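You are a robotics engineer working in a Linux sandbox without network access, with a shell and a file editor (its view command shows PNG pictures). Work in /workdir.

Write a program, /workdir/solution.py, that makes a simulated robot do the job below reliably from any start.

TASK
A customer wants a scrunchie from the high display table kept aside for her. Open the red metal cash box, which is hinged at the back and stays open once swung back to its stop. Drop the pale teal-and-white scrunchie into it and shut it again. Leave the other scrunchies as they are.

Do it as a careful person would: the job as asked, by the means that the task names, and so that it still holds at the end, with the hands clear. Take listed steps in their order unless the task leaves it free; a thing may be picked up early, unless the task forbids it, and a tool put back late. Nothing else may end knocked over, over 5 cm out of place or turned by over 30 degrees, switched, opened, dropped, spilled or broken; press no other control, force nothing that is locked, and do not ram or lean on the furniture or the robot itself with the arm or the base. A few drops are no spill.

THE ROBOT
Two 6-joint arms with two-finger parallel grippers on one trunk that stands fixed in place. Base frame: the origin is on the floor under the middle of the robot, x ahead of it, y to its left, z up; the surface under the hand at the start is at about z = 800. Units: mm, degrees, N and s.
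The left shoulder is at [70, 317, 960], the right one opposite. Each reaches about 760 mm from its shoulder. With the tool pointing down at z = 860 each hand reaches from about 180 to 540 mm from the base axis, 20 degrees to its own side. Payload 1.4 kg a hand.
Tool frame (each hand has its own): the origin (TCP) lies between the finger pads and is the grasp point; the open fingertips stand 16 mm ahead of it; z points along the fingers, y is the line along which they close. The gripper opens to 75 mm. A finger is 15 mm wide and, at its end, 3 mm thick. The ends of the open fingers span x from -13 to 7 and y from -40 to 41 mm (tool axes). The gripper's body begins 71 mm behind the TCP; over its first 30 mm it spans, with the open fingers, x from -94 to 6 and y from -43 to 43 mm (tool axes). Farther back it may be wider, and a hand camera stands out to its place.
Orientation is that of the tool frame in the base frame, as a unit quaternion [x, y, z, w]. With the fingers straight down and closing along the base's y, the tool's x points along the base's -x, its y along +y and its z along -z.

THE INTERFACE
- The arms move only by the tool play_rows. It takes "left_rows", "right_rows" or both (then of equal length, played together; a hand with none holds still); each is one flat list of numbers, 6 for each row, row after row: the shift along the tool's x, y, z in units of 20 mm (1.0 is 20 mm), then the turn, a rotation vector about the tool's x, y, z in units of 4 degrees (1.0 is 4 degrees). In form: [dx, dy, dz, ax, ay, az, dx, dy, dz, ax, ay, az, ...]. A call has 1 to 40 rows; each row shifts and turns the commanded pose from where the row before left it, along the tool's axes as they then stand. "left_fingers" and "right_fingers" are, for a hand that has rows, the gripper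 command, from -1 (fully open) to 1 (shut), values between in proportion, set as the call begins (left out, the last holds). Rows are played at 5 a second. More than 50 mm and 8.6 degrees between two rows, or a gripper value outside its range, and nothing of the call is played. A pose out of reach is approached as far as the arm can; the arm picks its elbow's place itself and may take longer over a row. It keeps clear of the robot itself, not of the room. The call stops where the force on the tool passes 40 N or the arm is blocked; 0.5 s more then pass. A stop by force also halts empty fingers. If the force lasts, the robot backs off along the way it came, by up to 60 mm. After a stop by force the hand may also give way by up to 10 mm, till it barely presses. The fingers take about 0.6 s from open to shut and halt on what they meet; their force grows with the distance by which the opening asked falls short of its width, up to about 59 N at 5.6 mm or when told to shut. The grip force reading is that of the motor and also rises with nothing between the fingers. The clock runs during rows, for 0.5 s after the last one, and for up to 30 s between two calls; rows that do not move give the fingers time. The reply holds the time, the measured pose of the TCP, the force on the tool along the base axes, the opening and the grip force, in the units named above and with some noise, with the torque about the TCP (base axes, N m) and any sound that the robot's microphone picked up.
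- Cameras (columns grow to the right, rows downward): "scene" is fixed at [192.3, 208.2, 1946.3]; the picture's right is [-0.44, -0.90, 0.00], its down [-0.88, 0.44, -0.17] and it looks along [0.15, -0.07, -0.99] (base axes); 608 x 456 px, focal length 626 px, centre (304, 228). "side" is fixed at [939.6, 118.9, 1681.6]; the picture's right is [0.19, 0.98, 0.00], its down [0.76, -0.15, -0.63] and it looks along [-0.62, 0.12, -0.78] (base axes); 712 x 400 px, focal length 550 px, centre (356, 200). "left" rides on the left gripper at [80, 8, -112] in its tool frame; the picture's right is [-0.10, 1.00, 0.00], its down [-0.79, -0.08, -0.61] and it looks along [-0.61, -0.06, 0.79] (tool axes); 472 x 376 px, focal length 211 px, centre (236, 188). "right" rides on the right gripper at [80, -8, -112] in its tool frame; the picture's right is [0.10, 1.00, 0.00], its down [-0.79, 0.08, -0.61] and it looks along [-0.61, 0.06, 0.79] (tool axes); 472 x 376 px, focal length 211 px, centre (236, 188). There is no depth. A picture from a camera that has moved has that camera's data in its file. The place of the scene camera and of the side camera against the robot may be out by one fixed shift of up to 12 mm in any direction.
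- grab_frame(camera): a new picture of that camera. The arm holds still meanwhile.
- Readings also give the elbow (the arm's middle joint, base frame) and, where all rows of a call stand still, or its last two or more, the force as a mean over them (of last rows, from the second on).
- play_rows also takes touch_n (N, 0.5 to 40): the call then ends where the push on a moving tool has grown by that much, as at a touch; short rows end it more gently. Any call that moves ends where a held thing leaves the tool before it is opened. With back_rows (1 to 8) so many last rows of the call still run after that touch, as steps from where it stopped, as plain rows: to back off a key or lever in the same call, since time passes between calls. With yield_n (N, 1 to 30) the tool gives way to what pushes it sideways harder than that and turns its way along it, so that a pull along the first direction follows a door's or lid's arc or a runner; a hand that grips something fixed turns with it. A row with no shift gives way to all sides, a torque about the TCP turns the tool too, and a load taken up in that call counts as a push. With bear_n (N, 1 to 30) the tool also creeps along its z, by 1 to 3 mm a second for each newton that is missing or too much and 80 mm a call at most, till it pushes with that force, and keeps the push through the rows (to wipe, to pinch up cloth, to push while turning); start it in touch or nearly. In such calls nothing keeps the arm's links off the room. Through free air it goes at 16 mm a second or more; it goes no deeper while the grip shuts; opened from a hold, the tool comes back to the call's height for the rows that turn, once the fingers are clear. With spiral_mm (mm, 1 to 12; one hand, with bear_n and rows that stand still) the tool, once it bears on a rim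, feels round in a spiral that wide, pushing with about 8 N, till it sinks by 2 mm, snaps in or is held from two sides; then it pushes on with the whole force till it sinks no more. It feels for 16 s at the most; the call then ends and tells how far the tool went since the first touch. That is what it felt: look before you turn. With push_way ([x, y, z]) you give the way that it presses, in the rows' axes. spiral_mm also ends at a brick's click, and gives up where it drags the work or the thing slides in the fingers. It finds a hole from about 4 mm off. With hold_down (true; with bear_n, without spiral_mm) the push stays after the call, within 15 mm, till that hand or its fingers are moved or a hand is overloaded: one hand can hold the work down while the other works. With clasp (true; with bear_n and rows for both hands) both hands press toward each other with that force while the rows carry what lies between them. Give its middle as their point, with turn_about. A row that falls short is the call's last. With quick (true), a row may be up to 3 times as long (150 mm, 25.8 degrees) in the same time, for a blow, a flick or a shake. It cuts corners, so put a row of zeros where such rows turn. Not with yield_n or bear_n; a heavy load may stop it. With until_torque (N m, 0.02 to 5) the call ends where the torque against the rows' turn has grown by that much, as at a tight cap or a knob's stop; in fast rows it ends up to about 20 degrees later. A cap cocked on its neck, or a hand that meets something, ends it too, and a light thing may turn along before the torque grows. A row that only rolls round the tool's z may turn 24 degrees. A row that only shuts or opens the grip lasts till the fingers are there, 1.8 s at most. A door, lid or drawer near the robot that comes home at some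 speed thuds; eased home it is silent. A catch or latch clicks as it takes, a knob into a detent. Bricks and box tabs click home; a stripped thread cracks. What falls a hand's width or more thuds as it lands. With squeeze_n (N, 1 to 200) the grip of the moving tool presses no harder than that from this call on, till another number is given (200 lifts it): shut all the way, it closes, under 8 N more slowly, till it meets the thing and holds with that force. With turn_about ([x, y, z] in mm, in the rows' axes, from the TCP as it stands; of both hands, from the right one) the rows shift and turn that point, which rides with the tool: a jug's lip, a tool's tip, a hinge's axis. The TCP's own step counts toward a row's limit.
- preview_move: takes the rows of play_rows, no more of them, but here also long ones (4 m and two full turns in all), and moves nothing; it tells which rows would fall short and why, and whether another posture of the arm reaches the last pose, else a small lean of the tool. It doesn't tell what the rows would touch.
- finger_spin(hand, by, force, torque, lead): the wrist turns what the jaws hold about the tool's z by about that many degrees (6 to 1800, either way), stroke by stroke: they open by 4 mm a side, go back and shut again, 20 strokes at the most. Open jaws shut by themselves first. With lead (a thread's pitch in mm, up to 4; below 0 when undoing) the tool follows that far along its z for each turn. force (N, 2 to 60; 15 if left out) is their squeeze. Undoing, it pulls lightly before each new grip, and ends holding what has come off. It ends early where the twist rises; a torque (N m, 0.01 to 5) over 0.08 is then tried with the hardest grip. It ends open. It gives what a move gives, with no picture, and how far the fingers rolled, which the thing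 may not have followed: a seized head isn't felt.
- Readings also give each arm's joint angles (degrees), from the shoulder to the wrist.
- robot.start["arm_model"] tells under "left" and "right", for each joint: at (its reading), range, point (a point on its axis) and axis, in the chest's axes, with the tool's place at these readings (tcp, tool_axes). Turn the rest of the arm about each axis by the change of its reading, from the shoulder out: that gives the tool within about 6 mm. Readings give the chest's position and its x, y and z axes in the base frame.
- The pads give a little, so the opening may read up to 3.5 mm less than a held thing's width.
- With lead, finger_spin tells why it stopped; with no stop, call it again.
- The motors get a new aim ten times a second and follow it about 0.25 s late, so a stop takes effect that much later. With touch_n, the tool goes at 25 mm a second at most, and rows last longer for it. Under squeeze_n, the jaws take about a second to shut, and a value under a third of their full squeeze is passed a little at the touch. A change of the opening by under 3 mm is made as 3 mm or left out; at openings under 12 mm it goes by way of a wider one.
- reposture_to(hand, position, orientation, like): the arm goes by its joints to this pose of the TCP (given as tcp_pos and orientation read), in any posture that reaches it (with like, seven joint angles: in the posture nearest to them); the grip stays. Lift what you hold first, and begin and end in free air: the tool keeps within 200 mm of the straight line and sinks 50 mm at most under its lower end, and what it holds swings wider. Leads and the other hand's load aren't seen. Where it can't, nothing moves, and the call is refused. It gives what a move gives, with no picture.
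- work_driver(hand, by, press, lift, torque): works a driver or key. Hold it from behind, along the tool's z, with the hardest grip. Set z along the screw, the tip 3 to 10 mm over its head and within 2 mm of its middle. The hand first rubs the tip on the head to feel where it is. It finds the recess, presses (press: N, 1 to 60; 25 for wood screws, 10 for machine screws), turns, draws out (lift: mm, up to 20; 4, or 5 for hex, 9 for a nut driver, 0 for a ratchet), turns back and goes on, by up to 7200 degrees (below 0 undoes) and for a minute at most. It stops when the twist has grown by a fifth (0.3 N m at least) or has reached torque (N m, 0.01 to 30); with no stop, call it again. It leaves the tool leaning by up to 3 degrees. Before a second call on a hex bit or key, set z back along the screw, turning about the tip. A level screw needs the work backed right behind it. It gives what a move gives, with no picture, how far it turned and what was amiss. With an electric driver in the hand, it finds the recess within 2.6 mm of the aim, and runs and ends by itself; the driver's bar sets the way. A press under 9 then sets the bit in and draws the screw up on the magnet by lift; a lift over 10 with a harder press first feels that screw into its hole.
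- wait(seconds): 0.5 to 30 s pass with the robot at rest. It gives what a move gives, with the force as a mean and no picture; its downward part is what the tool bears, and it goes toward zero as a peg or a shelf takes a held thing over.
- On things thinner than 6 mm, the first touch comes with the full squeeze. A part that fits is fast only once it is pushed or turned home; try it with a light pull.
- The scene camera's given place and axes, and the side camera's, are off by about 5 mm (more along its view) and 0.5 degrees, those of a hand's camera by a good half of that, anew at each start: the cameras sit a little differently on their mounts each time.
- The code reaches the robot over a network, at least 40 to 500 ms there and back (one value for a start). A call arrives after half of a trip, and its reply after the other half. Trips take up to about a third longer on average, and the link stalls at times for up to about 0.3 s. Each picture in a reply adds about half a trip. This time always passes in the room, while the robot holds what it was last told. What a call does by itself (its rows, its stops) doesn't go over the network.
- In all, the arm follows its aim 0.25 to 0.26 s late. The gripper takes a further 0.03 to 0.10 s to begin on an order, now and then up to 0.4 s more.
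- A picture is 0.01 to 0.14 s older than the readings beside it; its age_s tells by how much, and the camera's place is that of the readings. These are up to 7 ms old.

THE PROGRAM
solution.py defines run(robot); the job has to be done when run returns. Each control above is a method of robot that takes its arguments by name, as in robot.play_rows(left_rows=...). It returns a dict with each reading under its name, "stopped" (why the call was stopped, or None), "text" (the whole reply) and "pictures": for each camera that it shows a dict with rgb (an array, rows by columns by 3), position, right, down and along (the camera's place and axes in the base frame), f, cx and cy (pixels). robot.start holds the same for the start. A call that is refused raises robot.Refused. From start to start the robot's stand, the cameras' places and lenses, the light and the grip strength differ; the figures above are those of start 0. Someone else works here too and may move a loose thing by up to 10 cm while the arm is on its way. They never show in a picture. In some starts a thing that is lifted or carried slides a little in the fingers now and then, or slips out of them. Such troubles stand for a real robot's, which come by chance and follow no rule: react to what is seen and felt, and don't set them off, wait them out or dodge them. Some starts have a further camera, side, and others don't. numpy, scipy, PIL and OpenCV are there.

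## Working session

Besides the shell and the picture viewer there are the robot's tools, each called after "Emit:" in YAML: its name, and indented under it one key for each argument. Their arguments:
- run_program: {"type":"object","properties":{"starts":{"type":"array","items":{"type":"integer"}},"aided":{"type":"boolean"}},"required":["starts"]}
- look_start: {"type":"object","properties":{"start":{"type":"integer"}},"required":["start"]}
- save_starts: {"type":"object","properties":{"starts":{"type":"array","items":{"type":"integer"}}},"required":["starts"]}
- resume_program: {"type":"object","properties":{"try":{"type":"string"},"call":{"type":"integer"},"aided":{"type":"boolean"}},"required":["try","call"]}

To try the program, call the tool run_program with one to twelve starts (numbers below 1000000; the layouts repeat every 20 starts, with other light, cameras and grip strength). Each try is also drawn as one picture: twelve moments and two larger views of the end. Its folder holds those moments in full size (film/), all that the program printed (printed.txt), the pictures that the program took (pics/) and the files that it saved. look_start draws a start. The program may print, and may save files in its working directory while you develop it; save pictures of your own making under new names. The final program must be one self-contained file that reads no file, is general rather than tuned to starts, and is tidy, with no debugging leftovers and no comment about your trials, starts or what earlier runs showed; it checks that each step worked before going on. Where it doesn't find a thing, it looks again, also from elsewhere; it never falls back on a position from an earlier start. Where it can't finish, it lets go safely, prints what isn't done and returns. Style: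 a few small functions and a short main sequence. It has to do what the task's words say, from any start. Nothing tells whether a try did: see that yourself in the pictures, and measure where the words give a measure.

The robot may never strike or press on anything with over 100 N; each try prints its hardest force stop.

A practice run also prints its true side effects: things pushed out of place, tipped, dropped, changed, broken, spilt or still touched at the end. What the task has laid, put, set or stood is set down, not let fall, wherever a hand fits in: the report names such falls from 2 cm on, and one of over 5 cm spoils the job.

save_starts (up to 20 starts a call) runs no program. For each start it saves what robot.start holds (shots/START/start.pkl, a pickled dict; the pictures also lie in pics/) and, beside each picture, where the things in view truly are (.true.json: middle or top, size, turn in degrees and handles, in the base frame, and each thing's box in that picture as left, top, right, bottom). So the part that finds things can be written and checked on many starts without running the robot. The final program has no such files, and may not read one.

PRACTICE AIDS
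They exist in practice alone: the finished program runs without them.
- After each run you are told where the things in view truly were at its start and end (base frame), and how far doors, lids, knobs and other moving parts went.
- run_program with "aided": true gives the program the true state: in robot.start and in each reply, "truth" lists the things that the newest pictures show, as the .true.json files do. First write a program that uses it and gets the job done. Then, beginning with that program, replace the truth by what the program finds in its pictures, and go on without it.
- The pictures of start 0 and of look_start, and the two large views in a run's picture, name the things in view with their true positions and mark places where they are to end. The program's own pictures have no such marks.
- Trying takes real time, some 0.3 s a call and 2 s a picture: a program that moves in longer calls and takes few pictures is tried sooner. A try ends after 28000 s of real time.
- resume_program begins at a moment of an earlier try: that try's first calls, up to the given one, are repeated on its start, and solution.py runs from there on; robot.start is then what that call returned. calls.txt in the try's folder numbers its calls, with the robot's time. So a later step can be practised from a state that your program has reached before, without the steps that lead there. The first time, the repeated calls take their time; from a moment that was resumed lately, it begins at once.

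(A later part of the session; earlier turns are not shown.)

```bash
cd /workdir; ls; cat mk.sh mkx.sh; wc -l src/*; cat src/b_move.py
```

```text
body.py
head.py
lib0.py
mk.sh
mkx.sh
pics
runs
shots
solution.py
src
start0
tools
view
cd /workdir/src; cat a_see.py b_move.py c_job.py z_dev.py > ../solution.py; python3 -c "import ast;ast.parse(open('../solution.py').read())"
cd /workdir/src; cat a_see.py b_move.py c_job.py x_exp.py z_dev.py > ../solution.py; python3 -c "import ast;ast.parse(open('../solution.py').read())"
   337 src/a_see.py
   116 src/b_move.py
   465 src/c_job.py
   204 src/c_job_v1.py
   207 src/c_job_v2.py
   397 src/c_job_v3.py
   432 src/c_job_v4.py
   470 src/c_job_v5.py
    34 src/x_exp.py
    24 src/x_fric.py
    10 src/x_open.py
    48 src/z_dev.py
  2744 total


# ---------------------------------------------------------------- moving

class Unfinished(Exception):
    """A step that could not be done."""


class Arm:
    STIFFNESS = (80, 80, 80, 80, 10, 10, 10)  # of each joint, in N m per radian

    def __init__(self, side, start):
        self.side, self.model, self.chest = side, start["arm_model"][side], pose(start["chest position"])
        self.note(start)
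        self.aim = self.home = self.read
        self.mount = inv(self.read) @ camera_pose(start["pictures"][side])

    def note(self, reply):
        self.read = pose(reply[self.side + "_tcp_pos"])
        self.read[:3, :3] = Rotation.from_quat(reply[self.side + "_orientation"]).as_matrix()
        self.width, self.force = reply[self.side + "_width"], np.array(reply[self.side + "_ft_force"])
        self.angles = np.array(reply[self.side + "_joint angles"])

    def strain(self, force, torque=(0, 0, 0)):
        """What to put before the command so that the soft joints exert this force and torque."""
        chain, strain = self.chest, np.eye(4)
        for point, axis, turn, stiffness in zip(self.model["point"], self.model["axis"],
                                                self.angles - self.model["at"], self.STIFFNESS):
            at, along = apply(chain, point), chain[:3, :3] @ axis
            load = along @ (np.cross(self.read[:3, 3] - at, force) / 1000 + torque)
            strain = strain @ turn_about(at, along * np.degrees(load / stiffness))
            chain = chain @ turn_about(point, np.multiply(axis, turn))
        return strain


def rows_between(start, goal, count):
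    """Rows for a straight line with an even turn."""
    step, turn = (goal - start)[:3, 3] / count, turn_of(inv(start) @ goal) / count
    return [np.append(step @ (start @ pose(turn=turn * k))[:3, :3] / 20, turn / 4)
            for k in range(count)]


def shifted(matrix, shift):
    return pose(shift) @ matrix


def jaws(opening):
    return 1 - opening / 37.5


class Rig:
    """The robot together with the belief about it and its surroundings."""

    def __init__(self, robot):
        self.robot, self.belief, self.clicked = robot, Belief(), False
        self.left, self.right = Arm("left", robot.start), Arm("right", robot.start)
        self.fixed = [name for name in ("scene", "side") if name in robot.start["pictures"]]

    def where(self, arm):
        return self.belief.true(arm.side, arm.read)

    def view(self, camera):
        """A new picture; a hand's camera is first checked against the fingers that it sees."""
        arm = {"left": self.left, "right": self.right}.get(camera)
        picture = self.robot.grab_frame(camera=camera)["pictures"][camera]
        view = View(camera, picture, arm, None if arm is self.left else self.left)
        if arm and arm.width > 40:
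            belief, share = view.fit(self.belief, view.gripper[:4], darkness, [], reaches=(10, 6, 3, 3))
            if share > 0.45:
                self.belief = belief
        if arm:
            self.belief.loosen(camera + " wrist", (0.8, 0.8, 0.8, 0.3, 0.3, 0.3))
        return view

    def play(self, paths, step=30, turn=6, still=0, **options):
        """Takes each arm through its list of poses (as read); tells whether all rows were played."""
        rows = {arm: [] for arm in paths}
        for goals in zip(*paths.values()):
            count = 1 + int(max(max(norm((goal - arm.aim)[:3, 3]) / step,
                                    norm(turn_of(inv(arm.aim) @ goal)) / turn)
                                for arm, goal in zip(paths, goals)))
            for arm, goal in zip(paths, goals):
                rows[arm] += rows_between(arm.aim, goal, count)
                arm.aim = goal
        flat = {arm.side + "_rows": np.ravel(rows[arm]).tolist() + [0.0] * 6 * still for arm in paths}
        for first in range(0, len(next(iter(flat.values()))), 240):
            self.reply = self.robot.play_rows(
                **{name: numbers[first:first + 240] for name, numbers in flat.items()}, **options)
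            for arm in (self.left, self.right):
                arm.note(self.reply)
            self.clicked |= "click" in self.reply["text"]
            if self.reply["stopped"] or "out of reach" in self.reply["text"]:
                for arm in paths:
                    arm.aim = arm.read
                return False
        return True

    def move(self, arm, *goals, **options):
        return self.play({arm: [self.belief.read(arm.side, goal) for goal in goals]}, **options)

    def grip(self, arm, opening, **options):
        options[arm.side + "_fingers"] = jaws(opening)
        self.play({arm: [arm.aim]}, still=5, **options)

    def relax(self, *arms):
        self.play({arm: [arm.read] for arm in arms}, step=8)

    def steepest(self, arm, path, pitches):
        """The first of the pitches at which the arm reaches all the poses of `path(pitch)`."""
        for pitch in pitches:
            goals = [arm.aim] + [self.belief.read(arm.side, goal) for goal in path(pitch)]
            rows = [rows_between(a, b, 1) for a, b in zip(goals, goals[1:])]
            reply = self.robot.preview_move(**{arm.side + "_rows": np.ravel(rows).tolist()})
            if "fall short" not in reply["text"]:
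                break
        return pitch
```

```bash
cd /workdir; cat src/c_job.py
```

```text
# ---------------------------------------------------------------- finding things

def match_box(view, guesses, reach):
    """Fits the box to a view, starting from the guesses whose shadows suit it best."""
    found = [(*view.search(guess, BOX_PARTS, redness, reach), guess) for guess in guesses]
    fits = [(score, *view.fit(guess, BOX_PARTS, redness, ["box", "lid", "tilt"], shift))
            for score, shift, guess in sorted(found, key=lambda entry: -entry[0])[:2]]
    score, fitted, share = max(fits, key=lambda fit: fit[0] + fit[2])
    NOTE("box", view, fitted, BOX_PARTS, redness, score, [round(f[0] + f[2], 2) for f in fits], share)
    return fitted if score > 0.3 and share > 0.35 else None


def box_guesses(belief, loose, lids=(None,), turns=(0,)):
    for turn in turns:
        for lid in lids:
            guess = belief.copy()
            guess["box"] += (0, 0, 0, turn)
            guess.loosen("box", loose)
            if lid is not None:
                guess.reset("lid", lid, 1)
            yield guess


def survey_box(rig):
    """Searches the fixed cameras' views for the box, open or shut; tells whether it was found."""
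    found = None
    for view in map(rig.view, rig.fixed):
        if found:
            found = match_box(view, [found], 40) or found
        else:
            guesses = box_guesses(rig.belief, (200, 200, 0, 20), (0, LID_STOP), range(-40, 41, 10))
            found = match_box(view, guesses, 300)
    rig.belief = found or rig.belief
    return bool(found)


def sight_box(rig, arm, loose=(15, 15, 0, 3), lids=(None,)):
    """Checks the box's place with a hand's camera; tells whether it was near where it was believed."""
    view = rig.view(arm.side)
    found = match_box(view, box_guesses(rig.belief, loose, lids), 40)
    rig.belief = found or rig.belief
    return bool(found)


def sight_front(rig, arm, loose):
    """The same from close before the shut box, by its lock and its body, for its lid glares here."""
    view, guess = rig.view(arm.side), rig.belief.copy()
    guess.loosen("box", loose)
    score, shift = view.search(guess, LOCK_PARTS, plainness, 48)
    guess, share = view.fit(guess, LOCK_PARTS, plainness, ["box"], shift, (4, 3, 2), 0.8)
    NOTE("box", view, guess, LOCK_PARTS, plainness, score, shift, share)
    if score < 0.3 or share < 0.5:
        return False
    rig.belief, share = view.fit(guess, BOX_PARTS[:1], redness, ["box"], reaches=(6, 3, 3), hiders=BOX_PARTS)
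    NOTE("box", view, rig.belief, BOX_PARTS[:1], redness, score, shift, share)
    return True


def find_box(rig):
    """Brings the left hand over the box and finds out how it stands; tells whether it is open."""
    for side in (0, 0, 80, -40):
        rig.move(rig.left, in_box(rig.belief, (-80, side, 190), 0, 72), still=1, left_fingers=-1)
        if sight_box(rig, rig.left, (3, 3, 0, 1), (0, LID_STOP)):
            return rig.belief["lid"][0] > 50
        rig.move(rig.left, ASIDE)
        survey_box(rig)
    raise Unfinished("the cash box was not found")


def match_scrunchie(view, belief, reach):
    score, shift = view.search(belief, SCRUNCHIE_PARTS, tealness, reach)
    size = view.focal / norm(belief["scrunchie"] - view.camera(belief)[:3, 3])
    fitted, share = view.fit(belief, SCRUNCHIE_PARTS, paleness, ["scrunchie", "ruffle"], shift,
                             [3 + 6 * size, 3 + 4 * size, 2 + 4 * size], max(1, 2 * size))
    NOTE("scrunchie", view, fitted, SCRUNCHIE_PARTS, paleness, score, shift, share)
    return fitted if score > 0.12 and share > 0.35 else None


def survey_scrunchie(rig):
    """Searches the fixed cameras' views for the teal scrunchie; tells whether it was found."""
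    found = None
    for view in map(rig.view, rig.fixed):
        guess = rig.belief.copy()
        guess.reset("scrunchie", guess["scrunchie"], (300, 300, 150))
        found = match_scrunchie(view, found or guess, 60 if found else 400) or found
    rig.belief = found or rig.belief
    return bool(found)


def sight_scrunchie(rig, loose, reach):
    view, guess = rig.view("left"), rig.belief.copy()
    guess.loosen("scrunchie", loose)
    found = match_scrunchie(view, guess, reach)
    rig.belief = found or rig.belief
    return bool(found)


# ---------------------------------------------------------------- opening

PIVOT = (-2, 0, 16)
TIP = (3, 0, 16)
GRASP = np.array([-88, 0, 51])
TILT = 9
STAND = 56
ASIDE = hand_pose((210, 470, 1050), 10, 75)
ACROSS = [hand_pose((220, -280, 1000), 20, 75), hand_pose((160, -140, 1000), 40, 52)]


def in_box(belief, place, heading, pitch, roll=0, point=TIP):
    return belief.box() @ hand_pose(place, heading, pitch, roll, point)


def at_lip(belief, angle, pitch=51, out=0):
    """The hand's pose with the fingertips beside the lid's lip, or `out` mm short of it."""
    return belief.lid(angle) @ hand_pose((-85 - out, 0, 53), 0, pitch - angle, point=PIVOT)


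def line_up(rig, arm, goal, sight, far, near, tolerance):
    """Runs a hand up to `goal(near)` till it arrives true, for its joints stick and sag.

    Gives the shift that makes a command come true, or None if the target is lost from sight.
    """
    lead = np.zeros(3)
    for _ in range(7):
        run_up = [shifted(goal(out), lead) for out in (far, near)]
        if not (rig.move(arm, *run_up, step=7, still=2) and sight()):
            return None
        error = (goal(near) - rig.where(arm))[:3, 3]
        SAY('servo', error @ rig.belief.box()[:3, :3], lead)
        if np.all(abs(error @ rig.belief.box()[:3, :3]) < tolerance):
            break
        lead += 0.65 * error
    return (rig.belief.true(arm.side, arm.aim) - rig.where(arm))[:3, 3]


def pinch_lip(rig):
    """Takes the lip by its ends, which fit narrowly between the open fingers."""
    def goal(out):
        return at_lip(rig.belief, 0, out=out)

    def sight():
        return sight_front(rig, rig.left, (1, 1, 0, 0.2))

    for _ in range(4):
        rig.move(rig.left, goal(45), still=1, left_fingers=-1)
        found = sight_front(rig, rig.left, (6, 6, 0, 1.5))
        lead = line_up(rig, rig.left, goal, sight, 28, 9, (5, 1.1, 2.5)) if found else None
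        if lead is None:
            break
        rig.move(rig.left, shifted(goal(-3), lead), step=4, still=1)
        calm = rig.left.aim
        for push in (2, 4):
            rig.play({rig.left: [rig.left.strain(rig.belief.box()[:3, 0] * push) @ calm]}, step=4, still=1)
        rig.grip(rig.left, 0, squeeze_n=200)
        rig.play({rig.left: [calm]})
        SAY('pinch', rig.left.width, apply(inv(rig.belief.box()) @ rig.where(rig.left), PIVOT))
        if holds_lip(rig):
            return True
        rig.grip(rig.left, 75)
    return False


def holds_lip(rig):
    return 65 < rig.left.width < 72.5


def follow_lip(rig, part):
    """Tells from the hand on the lip where the box is, and its "tilt" or else its "lid"'s angle."""
    belief, hand = rig.belief, rig.where(rig.left)
    lip, axis = apply(hand, PIVOT), HEEL if part == "tilt" else HINGE
    heights = np.array([apply(inv(belief.spot()), lip)[2], GRASP[2]]) - axis[2]
    now, shut = np.degrees(np.arcsin(np.clip(heights / norm(GRASP - axis), -1, 1)))
    belief.reset("tilt", 0, 0.05)
    belief.reset("lid", 0, 0.05)
    belief.reset(part, now - shut, 0.8)
    belief["box"] = (*belief["box"][:3], np.degrees(np.arctan2(-hand[0, 1], hand[1, 1])))
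    belief["box"] += np.append((lip - apply(belief.lid(), GRASP))[:2], (0, 0))


def tilt_box(rig):
    """Lifts the box's front by the lip, which makes room for the right hand under the left."""
    left, belief = rig.left, rig.belief
    follow_lip(rig, "tilt")
    room = pose((np.clip(440 - belief["box"][0], 0, 55), 0, 0))
    raised = belief.spot() @ room @ turn_about(HEEL, (0, TILT, 0)) @ inv(belief.box()) @ rig.where(left)
    lead = np.array([0, 0, 10.0])
    for _ in range(4):
        rig.move(left, shifted(raised, lead), step=8, turn=3, still=2)
        error = (raised - rig.where(left))[:3, 3]
        follow_lip(rig, "tilt")
        SHOW(rig, f'tilt {error}')
        if not holds_lip(rig) or np.all(abs(error) < (12, 12, 3)):
            break
        lead += 0.8 * error
    return holds_lip(rig)


def at_wall(belief, out, heading=24):
    """The right hand's pose with one fingertip on the table and one on the box, or `out` mm short."""
    return belief.spot() @ hand_pose((-74, 2, 51), heading, 25, 88, (0, STAND / 2, 16 + out))


def way_to_wall(belief):
    """The right hand's way there, close to the trunk and clear of the displays."""
    return ACROSS + [belief.spot() @ hand_pose((-205, -150, 140), 32, 45, 0, TIP),
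                     belief.spot() @ hand_pose((-170, -65, 120), 33, 38, 20, TIP), at_wall(belief, 75, 26)]


def stem_box(rig):
    """Sets the right hand against the box's front, under the lip."""
    def goal(out):
        return at_wall(rig.belief, out)

    def sight():
        return sight_front(rig, rig.right, (0, 0, 0, 0))

    right = rig.right
    follow_lip(rig, "tilt")
    SHOW(rig, 'stem0')
    lead = line_up(rig, right, goal, sight, 50, 22, (10, 5, 3)) if sight() else None
    SHOW(rig, 'stem1')
    if lead is None:
        return False
    rig.move(right, shifted(goal(0), lead - (0, 0, 6)), step=5, still=1)
    SHOW(rig, 'stem2')
    rig.play({right: [right.strain(rig.belief.spot()[:3, :3] @ (5, 0, -4)) @ right.aim]}, step=8, still=1)
    SHOW(rig, 'stem3')
    return True


def pry(rig):
    """Pulls the lip up ever harder, while the right hand holds the box down by friction."""
    left, right, axes = rig.left, rig.right, rig.belief.box()[:3, :3]
    calm, start = {left: left.aim, right: right.read}, left.read
    rig.clicked = False
    lift = 7
    for pull in range(8, 33, 2):
        moved = (left.read - start)[:3, 3] @ axes
        lift += 1.0 + 0.3 * (0.6 * (pull - 8) - moved[2])
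        push = min(pull - 3, 26)
        loads = {left: (-pull, 0, lift), right: (push, 0.1 * push, -2 - 0.3 * push)}
        anchors = {left: shifted(start, axes @ (moved * (1, 0, 1))), right: calm[right]}
        done = rig.play({arm: [arm.strain(axes @ loads[arm]) @ anchors[arm]] for arm in calm}, step=10, turn=2, still=1)
        SHOW(rig, f'pull {pull} {lift:.1f} {norm((right.aim - right.read)[:3, 3]):.0f}')
        if rig.clicked or not done or not holds_lip(rig) or left.read[2, 3] - start[2, 3] > 22:
            break
    rig.play({left: [calm[left]], right: [calm[right]]}, step=10, still=1)
    SHOW(rig, f'pull end')


def free_catch(rig):
    """The catch outweighs the box, so it takes both hands to free it."""
    if tilt_box(rig):
        way = way_to_wall(rig.belief)
        if rig.move(rig.right, *way, right_fingers=jaws(STAND)):
            if stem_box(rig):
                pry(rig)
            rig.move(rig.right, rig.where(rig.right) @ pose((0, 0, -40)), step=8)
        SHOW(rig, f'pull back')
        rig.move(rig.right, *way[::-1], step=20)
    return holds_lip(rig) and rig.clicked and body_is_down(rig)


def body_is_down(rig):
    """Tells whether the lid alone is lifted: only then is the foot of the box's front in view."""
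    follow_lip(rig, "lid")
    foot = rig.view("left").shade(rig.belief, Belief.box, [(-78, y, 14) for y in range(-60, 61, 10)], redness)
    SAY('foot', foot)
    return foot > 0.5


def slide_box(rig, spot):
    """Slides the box by its lip back to its spot, where the lid swings clear of its neighbours."""
    for _ in range(4):
        follow_lip(rig, "lid")
        off = inv(rig.belief.box()) @ spot
        rear = apply(off, HINGE) - HINGE
        SHOW(rig, f'slide {off[:2, 3]} {rear[:2]}')
        if abs(off[0, 3]) < 12 and abs(off[1, 3]) < 6 and abs(rear[1]) < 5:
            break
        goal = spot @ inv(rig.belief.box()) @ rig.belief.true("left", rig.left.aim)
        rig.move(rig.left, goal, step=5, turn=2, still=1)


def swing_open(rig):
    """Takes the lip along its arc. The hand tilts along as far as it can, or it rolls off the lip."""
    steep, last = (rig.steepest(rig.left, lambda pitch: [at_lip(rig.belief, angle + 2, pitch + 2)],
                                range(82, 45, -6)) for angle in (85, LID_STOP))
    angles = np.linspace(rig.belief["lid"][0] + 4, LID_STOP, 20)
    pitches = np.interp(angles, (10, 45, 85, LID_STOP), (50, 78, steep, last))
    rig.move(rig.left, *[at_lip(rig.belief, a, p) for a, p in zip(angles, pitches)],
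             step=10, still=2, squeeze_n=30)
    SHOW(rig, f'swing {steep} {last}')


def let_go(rig):
    rig.relax(rig.left)
    rig.grip(rig.left, 75)
    rig.move(rig.left, shifted(rig.where(rig.left), rig.belief.box()[:3, :3] @ (-50, 0, 15)), step=12)


def open_box(rig):
    if find_box(rig):
        return True
    spot = rig.belief.box() @ pose((0, 2, 0))
    if pinch_lip(rig) and free_catch(rig):
        slide_box(rig, spot)
        swing_open(rig)
    elif holds_lip(rig):
        rig.move(rig.left, at_lip(rig.belief, 0), step=5)
    let_go(rig)
    return find_box(rig)


# ---------------------------------------------------------------- the scrunchie

def at_scrunchie(belief, centre, pitch, out=0):
    """The hand's pose astride the ring's right wall, or `out` mm short of it."""
    frame = pose(centre, (0, 0, belief["box"][3]))
    slope = np.radians(min(90, pitch + 10))
    place = (-out * np.cos(slope), -29, -11 + out * np.sin(slope))
    return frame @ hand_pose(place, 0, pitch, point=(2, 0, 15))


def holds_scrunchie(rig):
    return 4 < rig.left.width < 40


def pick_scrunchie(rig):
    left = rig.left

    def goal(out):
        return at_scrunchie(rig.belief, rig.belief["scrunchie"], pitch, out)

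    def looks(pitch):
        above = at_scrunchie(rig.belief, rig.belief["scrunchie"], pitch, 80)
        return [shifted(above, rig.belief.box()[:3, :3] @ (-20, side, 0)) for side in (80, 0)]

    pitch = rig.steepest(left, lambda pitch: looks(pitch) + [at_scrunchie(rig.belief, rig.belief["scrunchie"], pitch, 55)],
                         range(78, 45, -5))
    SAY('pitch', pitch)
    rig.belief.reset("ruffle", 2, 4)
    for k, loose, reach in ((0, (60, 60, 30), 150), (1, (1, 1, 0), 40)):
        rig.move(left, looks(pitch)[k], still=1, left_fingers=jaws(54))
        if not sight_scrunchie(rig, loose, reach):
            return None
    lead = line_up(rig, left, goal, lambda: sight_scrunchie(rig, (1, 1, 0), 30), 60, 35, (3, 3, 5))
    if lead is None:
        return None
    rig.move(left, shifted(goal(0), lead), step=6, still=2)
    SAY('down', apply(inv(rig.belief.scrunchie()) @ rig.where(left), TIP) @ rig.belief.box()[:3, :3], left.force); rig.view('left')
    rig.grip(left, 0, squeeze_n=20)
    SAY('grip', left.width); rig.view('left')
    rig.move(left, shifted(goal(60), lead), step=10)
    SAY('lift', left.width); rig.view('left')
    return pitch if holds_scrunchie(rig) else None


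def lay_scrunchie(rig, pitch):
    left, spot = rig.left, apply(rig.belief.box(), (0, 10, 22))
    if rig.move(left, in_box(rig.belief, (20, 130, 235), 0, pitch), at_scrunchie(rig.belief, spot, pitch, 120), step=20, still=1):
        sight_box(rig, left, (5, 5, 0, 1))
        spot = apply(rig.belief.box(), (0, 10, 22))
        rig.move(left, at_scrunchie(rig.belief, spot, pitch, 30), step=15, still=1)
        lead = (rig.belief.true("left", left.aim) - rig.where(left))[:3, 3]
        rig.move(left, shifted(at_scrunchie(rig.belief, spot, pitch), lead), step=6, still=2)
        SHOW(rig, 'laid')
        rig.grip(left, 54)
        rig.move(left, at_scrunchie(rig.belief, spot, pitch, 60), step=10)
        rig.belief.reset("scrunchie", spot, (20, 20, 5))
        rig.move(left, at_scrunchie(rig.belief, spot, pitch, 120), still=1)


def scrunchie_in_box(rig):
    if not sight_scrunchie(rig, (20, 20, 0), 80):
        return False
    place = apply(inv(rig.belief.box()), rig.belief["scrunchie"])
    SAY('in box', place)
    return bool(np.all(abs(place) < (50, 90, 40)))


def stow_scrunchie(rig):
    rig.move(rig.left, ASIDE)
    survey_scrunchie(rig)
    pitch = pick_scrunchie(rig)
    if pitch is None:
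        return False
    lay_scrunchie(rig, pitch)
    return scrunchie_in_box(rig)


# ---------------------------------------------------------------- shutting

CAGE = 62


def at_edge(belief, angle, pitch, depth, upper, gap=0):
    """The pose with the lid's front edge between the fingers, `depth` mm up the upper or lower pad."""
    edge, pad = ((-80, 55, 78), CAGE / 2 - gap) if upper else ((-83, 55, 53), -CAGE / 2)
    return belief.lid(angle) @ hand_pose(edge, 0, pitch - angle, 90, (3, pad, 16 - depth))


def lower_lid(rig):
    """Tips the lid forward with the upper finger and lets it down on the lower one."""
    left = rig.left
    top = rig.steepest(left, lambda pitch: [at_edge(rig.belief, LID_STOP, pitch, depth, True, 10)
                                            for depth in (-25, 25)], (70, 64, 59, 55, 50, 45))
    SAY('top', top)
    rig.move(left, in_box(rig.belief, (20, 55, 260), 0, top, 45),
             at_edge(rig.belief, LID_STOP, top, -25, True, 10), still=1, left_fingers=jaws(CAGE))
    sight_box(rig, left, (5, 5, 0, 1), (LID_STOP,))
    rig.move(left, at_edge(rig.belief, LID_STOP, top, 25, True, 10), step=8, still=1)
    SHOW(rig, 'caged')
    rig.move(left, *[at_edge(rig.belief, a, np.interp(a, (80, LID_STOP), (66, top)), 25, True)
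                     for a in range(LID_STOP, 74, -5)], step=6)
    SHOW(rig, 'tipped')
    rig.move(left, *[at_edge(rig.belief, a, np.interp(a, (10, 60), (44, 66)), np.interp(a, (10, 60), (17, 30)), False)
                     for a in range(60, 9, -5)], step=9, still=1)
    SHOW(rig, 'low')
    rig.move(left, at_edge(rig.belief, 3, 44, 15, False), step=5, still=1)
    SHOW(rig, 'down')
    for _ in range(2):
        if rig.move(left, at_edge(rig.belief, 1, 44, -22, False), step=4, left_fingers=-1):
            break
    SHOW(rig, 'out')
    rig.move(left, in_box(rig.belief, (-90, 40, 140), 0, 60, 70))


def press_lid(rig):
    left = rig.left
    rig.move(left, in_box(rig.belief, (-58, 0, 120), 0, 85), left_fingers=1)
    rig.move(left, in_box(rig.belief, (-58, 0, 84), 0, 85), step=8, still=1)
    for k in range(12):
        if rig.clicked or left.force[2] > 30:
            break
        rig.play({left: [shifted(left.aim, (0, 0, -6))]}, step=4)
        SHOW(rig, f'press {k}')
    rig.move(left, in_box(rig.belief, (-58, 0, 130), 0, 85), step=15)


def shut_box(rig):
    rig.clicked = False
    if rig.belief["lid"][0] > 50:
        lower_lid(rig)
    if find_box(rig):
        return False
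    if not rig.clicked:
        press_lid(rig)
    return not find_box(rig) and rig.clicked


def run(robot):
    rig = Rig(robot)
    rig.belief["box"], rig.belief["scrunchie"] = (400, 150, 0, 0), (400, 300, 930)
    survey_box(rig)
    survey_scrunchie(rig)
    rig.view("right")
    rig.move(rig.left, ASIDE)
    SAY('open', open_box(rig))
    if rig.belief["lid"][0] < 50: return
    SAY('stow', stow_scrunchie(rig))
    SAY('shut', shut_box(rig))
    SHOW(rig, 'end')
```

```bash
cd /workdir; cat src/a_see.py; cat src/z_dev.py
```

```text
"""Open the red cash box, put the teal scrunchie into it and shut it again.

Lengths are in mm, angles in degrees and poses are 4 x 4 matrices. The box's own frame has its
origin under its middle, x toward the hinge, y to the left and z up.
"""
import copy

import cv2
import numpy as np
from numpy.linalg import inv, norm
from scipy.spatial import ConvexHull
from scipy.spatial.transform import Rotation


# ---------------------------------------------------------------- geometry

def pose(shift=(0, 0, 0), turn=(0, 0, 0)):
    matrix = np.eye(4)
    matrix[:3, :3] = cv2.Rodrigues(np.radians(np.array(turn, float)))[0]
    matrix[:3, 3] = shift
    return matrix


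def apply(matrix, points):
    return np.asarray(points, float) @ matrix[:3, :3].T + matrix[:3, 3]


def turn_about(point, turn):
    return pose(point, turn) @ pose(np.negative(point))


def turn_of(matrix):
    return Rotation.from_matrix(matrix[:3, :3]).as_rotvec(degrees=True)


def hand_pose(place, heading, pitch, roll=0, point=(0, 0, 0)):
    """The pose that puts a point of the tool at a place, pointing `pitch` below the horizon."""
    return (pose(place, (0, 0, heading)) @ pose(turn=(0, 90 + pitch, 0))
            @ pose(turn=(0, 0, roll)) @ pose(-np.array(point)))


class Solid:
    """A convex shape, given by its corners."""

    def __init__(self, corners):
        hull = ConvexHull(corners)
        self.planes = hull.equations
        pairs = [(f, g, np.delete(hull.simplices[f], k)) for f, others in enumerate(hull.neighbors)
                 for k, g in enumerate(others) if f < g]
        self.faces = np.array([(f, g) for f, g, _ in pairs])
        self.ends = hull.points[[ends for _, _, ends in pairs]]

    def hit(self, eye, rays):
        """Which of the rays from the eye meet the shape."""
        slope = rays @ self.planes[:, :3].T + 1e-12
        reach = -(self.planes @ np.append(eye, 1)) / slope
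        return np.where(slope < 0, reach, 0).max(-1) < np.where(slope > 0, reach, np.inf).min(-1)

    def outline(self, eye, step):
        """Points on the outline as seen from the eye, each with the way out of the shape."""
        facing = (self.planes @ np.append(eye, 1) > 0)[self.faces]
        points, outs = [], []
        for edge in np.flatnonzero(facing[:, 0] != facing[:, 1]):
            a, b = self.ends[edge]
            count = int(norm(b - a) / step + 0.7)
            out = np.cross(a - eye, b - a)
            out *= np.sign(out @ self.planes[self.faces[edge], :3].sum(0)) / norm(out)
            points += [a + (b - a) * (k + 0.5) / count for k in range(count)]
            outs += [out] * count
        return np.reshape(points, (-1, 3)), np.reshape(outs, (-1, 3))


def shell(*levels):
    """A shape from level rectangles with cut corners: (height, half depth, half width, cut)."""
    return Solid([(sx * (depth - cx), sy * (width - cy), z) for z, depth, width, cut in levels
                  for sx in (-1, 1) for sy in (-1, 1) for cx, cy in ((cut, 0), (0, cut))])


def fingers(opening):
    """Tip and root of both fingers, in the tool frame."""
    waist = [(-26.5, 0, -14.5), (8, 0, -14.5), (8, 6.3, -14.5)]
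    tip = [(-1.7, 0, 15.6), (-9.7, 0, 9.3), (-20.9, 0, -5.8), (8, 0, 15), (8, 0.9, 14.5), (8, 3.7, 0)]
    root = [(-41.2, 0, -37.5), (-51, 0, -53.2), (8, 0, -53.2), (8, 22.5, -53.2)]
    return [Solid((np.array(waist + piece) + (0, opening / 2, 0)) * (1, side, 1))
            for side in (1, -1) for piece in (tip, root)]


BODY = shell((0, 75.7, 115.8, 1.3), (53, 83.2, 125, 5.4))
LID = shell((53, 83.2, 125, 5.4), (76, 81.8, 122.9, 6), (81.4, 73.4, 110.4, 4))
LIP = Solid([(x, y, z) for x in (-89, -82) for y in (-35, 35) for z in (57, 65)])
LOCK = Solid([(x, 11 * np.cos(a), 31.7 + 11 * np.sin(a)) for a in np.arange(20) * np.pi / 10
              for x in (-81, -83)])
HINGE = np.array([84.5, 0, 54])
HEEL = np.array([75.7, 0, 0])
LID_STOP = 105
SCRUNCHIE = Solid([(r * np.cos(a), r * np.sin(a), z) for a in np.arange(20) * np.pi / 10
                   for r, z in ((34, -14), (44, -5), (44, 5), (34, 14))])
PALM = Solid([(x, y, z) for x in (-94, 16) for y in (-62, 62) for z in (-100, -53)])
CAMERA = Solid([(x, y, z) for x in (-80, 105) for y in (-34, 34) for z in (-170, -95)])
TABLE = 800


# ---------------------------------------------------------------- what is known

class Belief:
    """Best values and joint spread of where the things are and how far the robot's data are off."""

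    SPREAD = {"box": (300, 300, 4, 40), "lid": (1,), "tilt": (0.05,),
              "scrunchie": (300, 300, 100), "ruffle": (2,),
              "scene": (8, 8, 10, 0.5, 0.5, 0.5), "side": (8, 8, 10, 0.5, 0.5, 0.5),
              **{hand + part: spread for hand in ("left", "right") for part, spread in (
                  ("", (3, 3, 3, 0.3, 0.3, 0.3)), (" arm", (4, 4, 4, 1.2, 1.2, 1.2)),
                  (" wrist", (3, 3, 3, 2.5, 2.5, 2.5)))}}

    def __init__(self):
        ends = np.cumsum([len(spread) for spread in self.SPREAD.values()])
        self.index = {name: np.arange(end - len(spread), end)
                      for (name, spread), end in zip(self.SPREAD.items(), ends)}
        self.values = np.zeros(ends[-1])
        self.cov = np.diag(np.concatenate(list(self.SPREAD.values())) ** 2.0)

    def __getitem__(self, name):
        return self.values[self.index[name]]

    def __setitem__(self, name, value):
        self.values[self.index[name]] = value

    def copy(self):
        twin = copy.copy(self)
        twin.values, twin.cov = self.values.copy(), self.cov.copy()
        return twin

    def loosen(self, name, spread):
        self.cov[self.index[name], self.index[name]] += np.square(spread)

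    def reset(self, name, value, spread):
        self[name] = value
        self.cov[self.index[name], :] = self.cov[:, self.index[name]] = 0
        self.loosen(name, spread)

    def fitted(self, prior, misfit, names, scale):
        """Robust Gauss-Newton steps from here that weigh `misfit` (pixels) against the prior."""
        result, firmness = self.copy(), inv(prior.cov)
        for _ in range(3):
            error = misfit(result)
            slopes = np.zeros((len(error), len(self.values)))
            for i in np.concatenate([self.index[name] for name in names]):
                result.values[i] += 0.01
                slopes[:, i] = (misfit(result) - error) / 0.01
                result.values[i] -= 0.01
            weights = min(1, 40 / len(error)) / (scale ** 2 + error ** 2)
            result.cov = inv(firmness + slopes.T * weights @ slopes)
            result.values -= result.cov @ (slopes.T @ (weights * error)
                                           + firmness @ (result.values - prior.values))
        return result

    def spot(self):
        x, y, z, heading = self["box"]
        return pose((x, y, TABLE + z), (0, 0, heading))

    def box(self):
        return self.spot() @ turn_about(HEEL, (0, self["tilt"][0], 0))

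    def lid(self, angle=None):
        angle = self["lid"][0] if angle is None else angle
        return self.box() @ turn_about(HINGE, (0, angle, 0))

    def scrunchie(self):
        return pose(self["scrunchie"]) @ np.diag([1 + self["ruffle"][0] / 100] * 3 + [1])

    def errors(self, hand):
        """The two poses between which a read tool pose is put to give the true one."""
        arm, wrist, middle = self[hand + " arm"], self[hand + " wrist"], np.array([380, 200, 900])
        return pose(middle + arm[:3], arm[3:]) @ pose(-middle), pose(wrist[:3], wrist[3:])

    def true(self, hand, read):
        arm, wrist = self.errors(hand)
        return arm @ read @ wrist

    def read(self, hand, true):
        arm, wrist = self.errors(hand)
        return inv(arm) @ true @ inv(wrist)


# ---------------------------------------------------------------- seeing

def redness(rgb):
    r, g, b = np.moveaxis(np.log(rgb + 12), -1, 0)
    return np.clip((r - g - abs(g - b) - 0.1) / 0.5, 0, 1)


def plainness(rgb):
    return 1 - redness(rgb)


def tealness(rgb):
    r, g, b = np.moveaxis(np.log(rgb + 25), -1, 0)
    return np.clip((g - r) / 0.1, 0, 1) * np.clip((g - b + 0.07) / 0.06, 0, 1) * (rgb[..., 1] > 45)


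def paleness(rgb):
    r, g, b = np.moveaxis(np.log(rgb + 25), -1, 0)
    return np.clip((np.minimum(g, b) - r + 0.42) / 0.35, 0, 1) * np.clip((rgb[..., 1] - 30) / 40, 0, 1)


def darkness(rgb):
    return np.clip(5 - np.log(rgb.max(-1) + 25), 0, 1)


def camera_pose(picture):
    matrix = pose(picture["position"])
    axes = np.transpose([picture[axis] for axis in ("right", "down", "along")])
    matrix[:3, :3] = Rotation.from_matrix(axes).as_matrix()
    return matrix


class View:
    """A picture, and how things would show in it for a given belief."""

    def __init__(self, name, picture, arm=None, other=None):
        self.name, self.rgb = name, picture["rgb"].astype(np.float32)
        self.focal, self.centre = picture["f"], np.array([picture["cx"], picture["cy"]]) - 0.5
        self.read, self.arm = camera_pose(picture), arm
        self.unknowns, self.gripper = [name], []
        if arm:
            self.unknowns += [name + " arm", name + " wrist"]
            self.gripper = [(solid, self.tool) for solid in fingers(arm.width) + [PALM]]
        if other:
            self.gripper += [(solid, lambda belief: belief.true(other.side, other.read))
                             for solid in fingers(other.width) + [PALM, CAMERA]]

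    def tool(self, belief):
        return belief.true(self.name, self.read @ inv(self.arm.mount))

    def camera(self, belief):
        given = self.tool(belief) @ self.arm.mount if self.arm else self.read
        return given @ pose(belief[self.name][:3], belief[self.name][3:])

    def pixels(self, belief, frame, points):
        seen = apply(inv(self.camera(belief)) @ frame(belief), points)
        return self.centre + self.focal * seen[:, :2] / np.maximum(seen[:, 2:], 1)

    def shade(self, belief, frame, points, colour):
        """How much of a colour shows at these points, from 0 to 1."""
        at = self.pixels(belief, frame, points).astype(np.float32)
        return colour(cv2.remap(self.rgb, at[None], None, cv2.INTER_LINEAR)).mean()

    def covered(self, belief, parts, pixels):
        rays = np.insert((pixels - self.centre) / self.focal, 2, 1, axis=-1)
        hit = np.zeros(pixels.shape[:-1], bool)
        for solid, frame in parts:
            eye = inv(frame(belief)) @ self.camera(belief)
            hit |= solid.hit(eye[:3, 3], rays @ eye[:3, :3].T)
        return hit

    def outline(self, belief, parts, blockers):
        """For each part, the points of the common outline that are in plain view, with normals."""
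        found = []
        for part in parts:
            solid, frame = part
            eye = (inv(frame(belief)) @ self.camera(belief))[:3, 3]
            points, outs = solid.outline(eye, max(2, 3 * norm(eye) / self.focal))
            at = self.pixels(belief, frame, points)
            normals = self.pixels(belief, frame, points + outs * 0.1) - at
            normals /= norm(normals, axis=1)[:, None] + 1e-9
            keep = np.all((at > 5) & (at < np.array(self.rgb.shape[1::-1]) - 6), axis=1)
            others = [other for other in parts if other is not part] + blockers
            for margin, hiders in ((3, others), (0.3, others), (-3, blockers)):
                keep &= ~self.covered(belief, hiders, at + margin * normals)
            found.append((frame, points[keep], normals[keep]))
        return found

    def edges(self, colour, at, normals, reach):
        """Where the colour ends along each normal, in pixels from `at`; NaN where it does not."""
        steps = np.arange(-reach - 3, reach + 3.1, 0.5)
        grid = (at[:, None] + steps[:, None] * normals[:, None]).astype(np.float32)
        line = cv2.remap(self.rgb, grid, None, cv2.INTER_LINEAR, borderMode=cv2.BORDER_REPLICATE)
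        shade = colour(line)
        drop = (shade[:, :-12] + shade[:, 2:-10] - shade[:, 10:-2] - shade[:, 12:]) / 2
        best = drop.argmax(1)
        window = line[np.arange(len(at))[:, None], best[:, None] + np.arange(13)]
        inside, outside = window[:, :3].mean(1)[:, None], window[:, 10:].mean(1)[:, None]
        share = (((window[:, 2:11] - outside) * (inside - outside)).sum(2)
                 / (((inside - outside) ** 2).sum(2) + 1e-6))
        offset = steps[best + 2] - 0.25 + np.clip(share, 0, 1).sum(1) / 2
        return np.where(drop.max(1) > 0.3, offset, np.nan)

    def search(self, belief, parts, colour, reach):
        """Slides the parts' shadow over the picture; gives the best score (0 to 1) and shift."""
        cell = 4
        shade = cv2.resize(colour(self.rgb), None, fx=1 / cell, fy=1 / cell,
                           interpolation=cv2.INTER_AREA) * 2 - 1
        grid = np.moveaxis(np.indices(shade.shape)[::-1], 0, -1) * cell + (cell - 1) / 2
        shade[self.covered(belief, self.gripper, grid)] = 0
        shadow = self.covered(belief, parts, grid).astype(np.float32)
        border = cv2.dilate(shadow, np.ones((5, 5))) - shadow
        if not shadow.any() or not border.any():
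            return 0, np.zeros(2)
        pad = int(reach / cell)
        scores = cv2.matchTemplate(np.pad(shade, pad),
                                   shadow / shadow.sum() - border / border.sum(), cv2.TM_CCORR)
        _, score, _, where = cv2.minMaxLoc(scores)
        return score / 2, (np.array(where) - pad) * cell

    def fit(self, prior, parts, colour, names, shift=(0, 0), reaches=(12, 7, 4, 3), grain=0.6, hiders=()):
        """Lays the parts' outline on the colour's edges; gives the belief and the share that fits."""
        blockers = [part for part in (*self.gripper, *hiders) if part not in parts]
        belief, share = prior, 0
        for reach in reaches:
            outline = self.outline(belief, parts, blockers)
            normals = np.concatenate([n for _, _, n in outline])

            def place(guess):
                return np.concatenate([self.pixels(guess, frame, p) for frame, p, _ in outline])

            if len(normals) < 12:
                return prior, 0
            at = place(belief) + shift
            offsets = self.edges(colour, at, normals, reach)
            good = np.isfinite(offsets)
            if good.sum() < 10:
                return prior, 0

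            def misfit(guess):
                return (((place(guess) - at) * normals).sum(1) - offsets)[good]

            if np.any(shift):
                belief = belief.fitted(prior, lambda guess: (place(guess) - at).ravel(),
                                       names + self.unknowns, 5)
            belief = belief.fitted(prior, misfit, names + self.unknowns, max(grain, reach / 5))
            share, shift = np.sum(abs(misfit(belief)) < 2.5 * grain) / len(good), (0, 0)
        return belief, share


BOX_PARTS = [(BODY, Belief.box), (LID, Belief.lid), (LIP, Belief.lid)]
LOCK_PARTS = [(LOCK, Belief.box)]
SCRUNCHIE_PARTS = [(SCRUNCHIE, Belief.scrunchie)]


# ---- development hooks
import pickle
np.set_printoptions(precision=1, suppress=True, linewidth=200)
LOG = []; OUT = []; FITS = []; TRUTH = {}
def SAY(*a): OUT.append(' '.join(f'{x:.1f}' if isinstance(x, float) else str(x) for x in a))
def NOTE(what, view, fitted, parts, colour, score, shift, share):
    im = cv2.resize(view.rgb, None, fx=2, fy=2, interpolation=cv2.INTER_CUBIC).clip(0, 255); im = (255 * (im / 255.) ** .7).astype(np.uint8)
    for fr, p, n in view.outline(fitted, parts, view.gripper):
        if not len(p): continue
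        at = view.pixels(fitted, fr, p); off = view.edges(colour, at, n, 3)
        for u, o in zip(at, off): cv2.circle(im, tuple(np.int32(((u + .5) * 2 - .5) * 8)), 10, (0, 255, 0) if abs(o) < 1.5 else (255, 255, 0) if np.isfinite(o) else (0, 128, 255), -1, cv2.LINE_AA, 3)
    k = len(FITS); FITS.append(k); cv2.imwrite(f'fit{k:03d}.jpg', im[..., ::-1])
    t = TRUTH.get('cash box'); e = ''
    if what == 'box':
        e = f"tilt {fitted['tilt'][0]:.1f} lid {fitted['lid'][0]:.1f}"
        if t: e += f"/{TRUTH.get('cash box lid', {}).get('now')} err {fitted['box'] - [*t['centre'][:2], 0, t['yaw'] + 90]}"
    else: e = str(fitted['ruffle']) + (f" err {fitted['scrunchie'] - TRUTH['c0'] * [1, 1, 0] - [40, 230.5, 971]}" if 'c0' in TRUTH else '')
    SAY(f'  fit{k} {what[:3]} {view.name} {score:.2f} {np.array(shift)} sh {share:.2f}', e)
def SHOW(rig, text):
    R = rig.belief.box()[:3, :3]; r = rig.reply; t = TRUTH.get('cash box'); o = ''
    for a in (rig.left, rig.right):
        if a is rig.left or text[:4] in ('stem', 'pull'):
            o += f" {a.side[0]} {apply(inv(rig.belief.box()) @ rig.where(a), TIP if a is rig.left else (0, a.width / 2, 16))} F{np.array(r.get(a.side + '_mean force', r[a.side + '_ft_force'])) @ R} w{a.width}"
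            if text[:4] in ('stem', 'pull'):
                z = (inv(rig.belief.box()) @ rig.where(a))[:3, 2]; o += f" M{np.round(np.array(r[a.side + '_moment']) @ R * 10).astype(int)} h{np.degrees(np.arctan2(z[1], z[0])):.0f}p{-np.degrees(np.arcsin(z[2])):.0f}"
    if t: o += f" box {(np.array(t['centre']) - TRUTH['c0']) @ R} {t['yaw'] + 79} {t['tilt']} lid {TRUTH.get('cash box lid', {}).get('now')}"
    SAY(text, o)
class Spy:
    def __init__(s, robot): s.r = robot; s.start = robot.start; s.Refused = robot.Refused; s.keep(robot.start)
    def keep(s, r):
        LOG.append(r)
        for t in r.get('truth', []):
            TRUTH[t['name']] = t
            if t['name'] == 'cash box': TRUTH.setdefault('c0', np.array(t['centre']))
        if r is not s.start:
            for x in r['text'].split('\n'):
                if not x.startswith(('time', 'left_', 'right_', 'chest', 'left joints', 'right joints', 'every row', 'stops so far')) and 'taken' not in r: SAY('  !', len(LOG) - 1, x.replace('out of reach, approached as far as the arm can', 'OOR')[:100])
    def __getattr__(s, name):
        def call(**kw):
            r = getattr(s.r, name)(**kw); s.keep(r); return r
        return call
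plain_run = run
def run(robot):
    try: plain_run(Spy(robot))
    finally:
        open('out.txt', 'w').write('\n'.join(OUT) + '\n'); pickle.dump(LOG, open('log.pkl', 'wb'))
```

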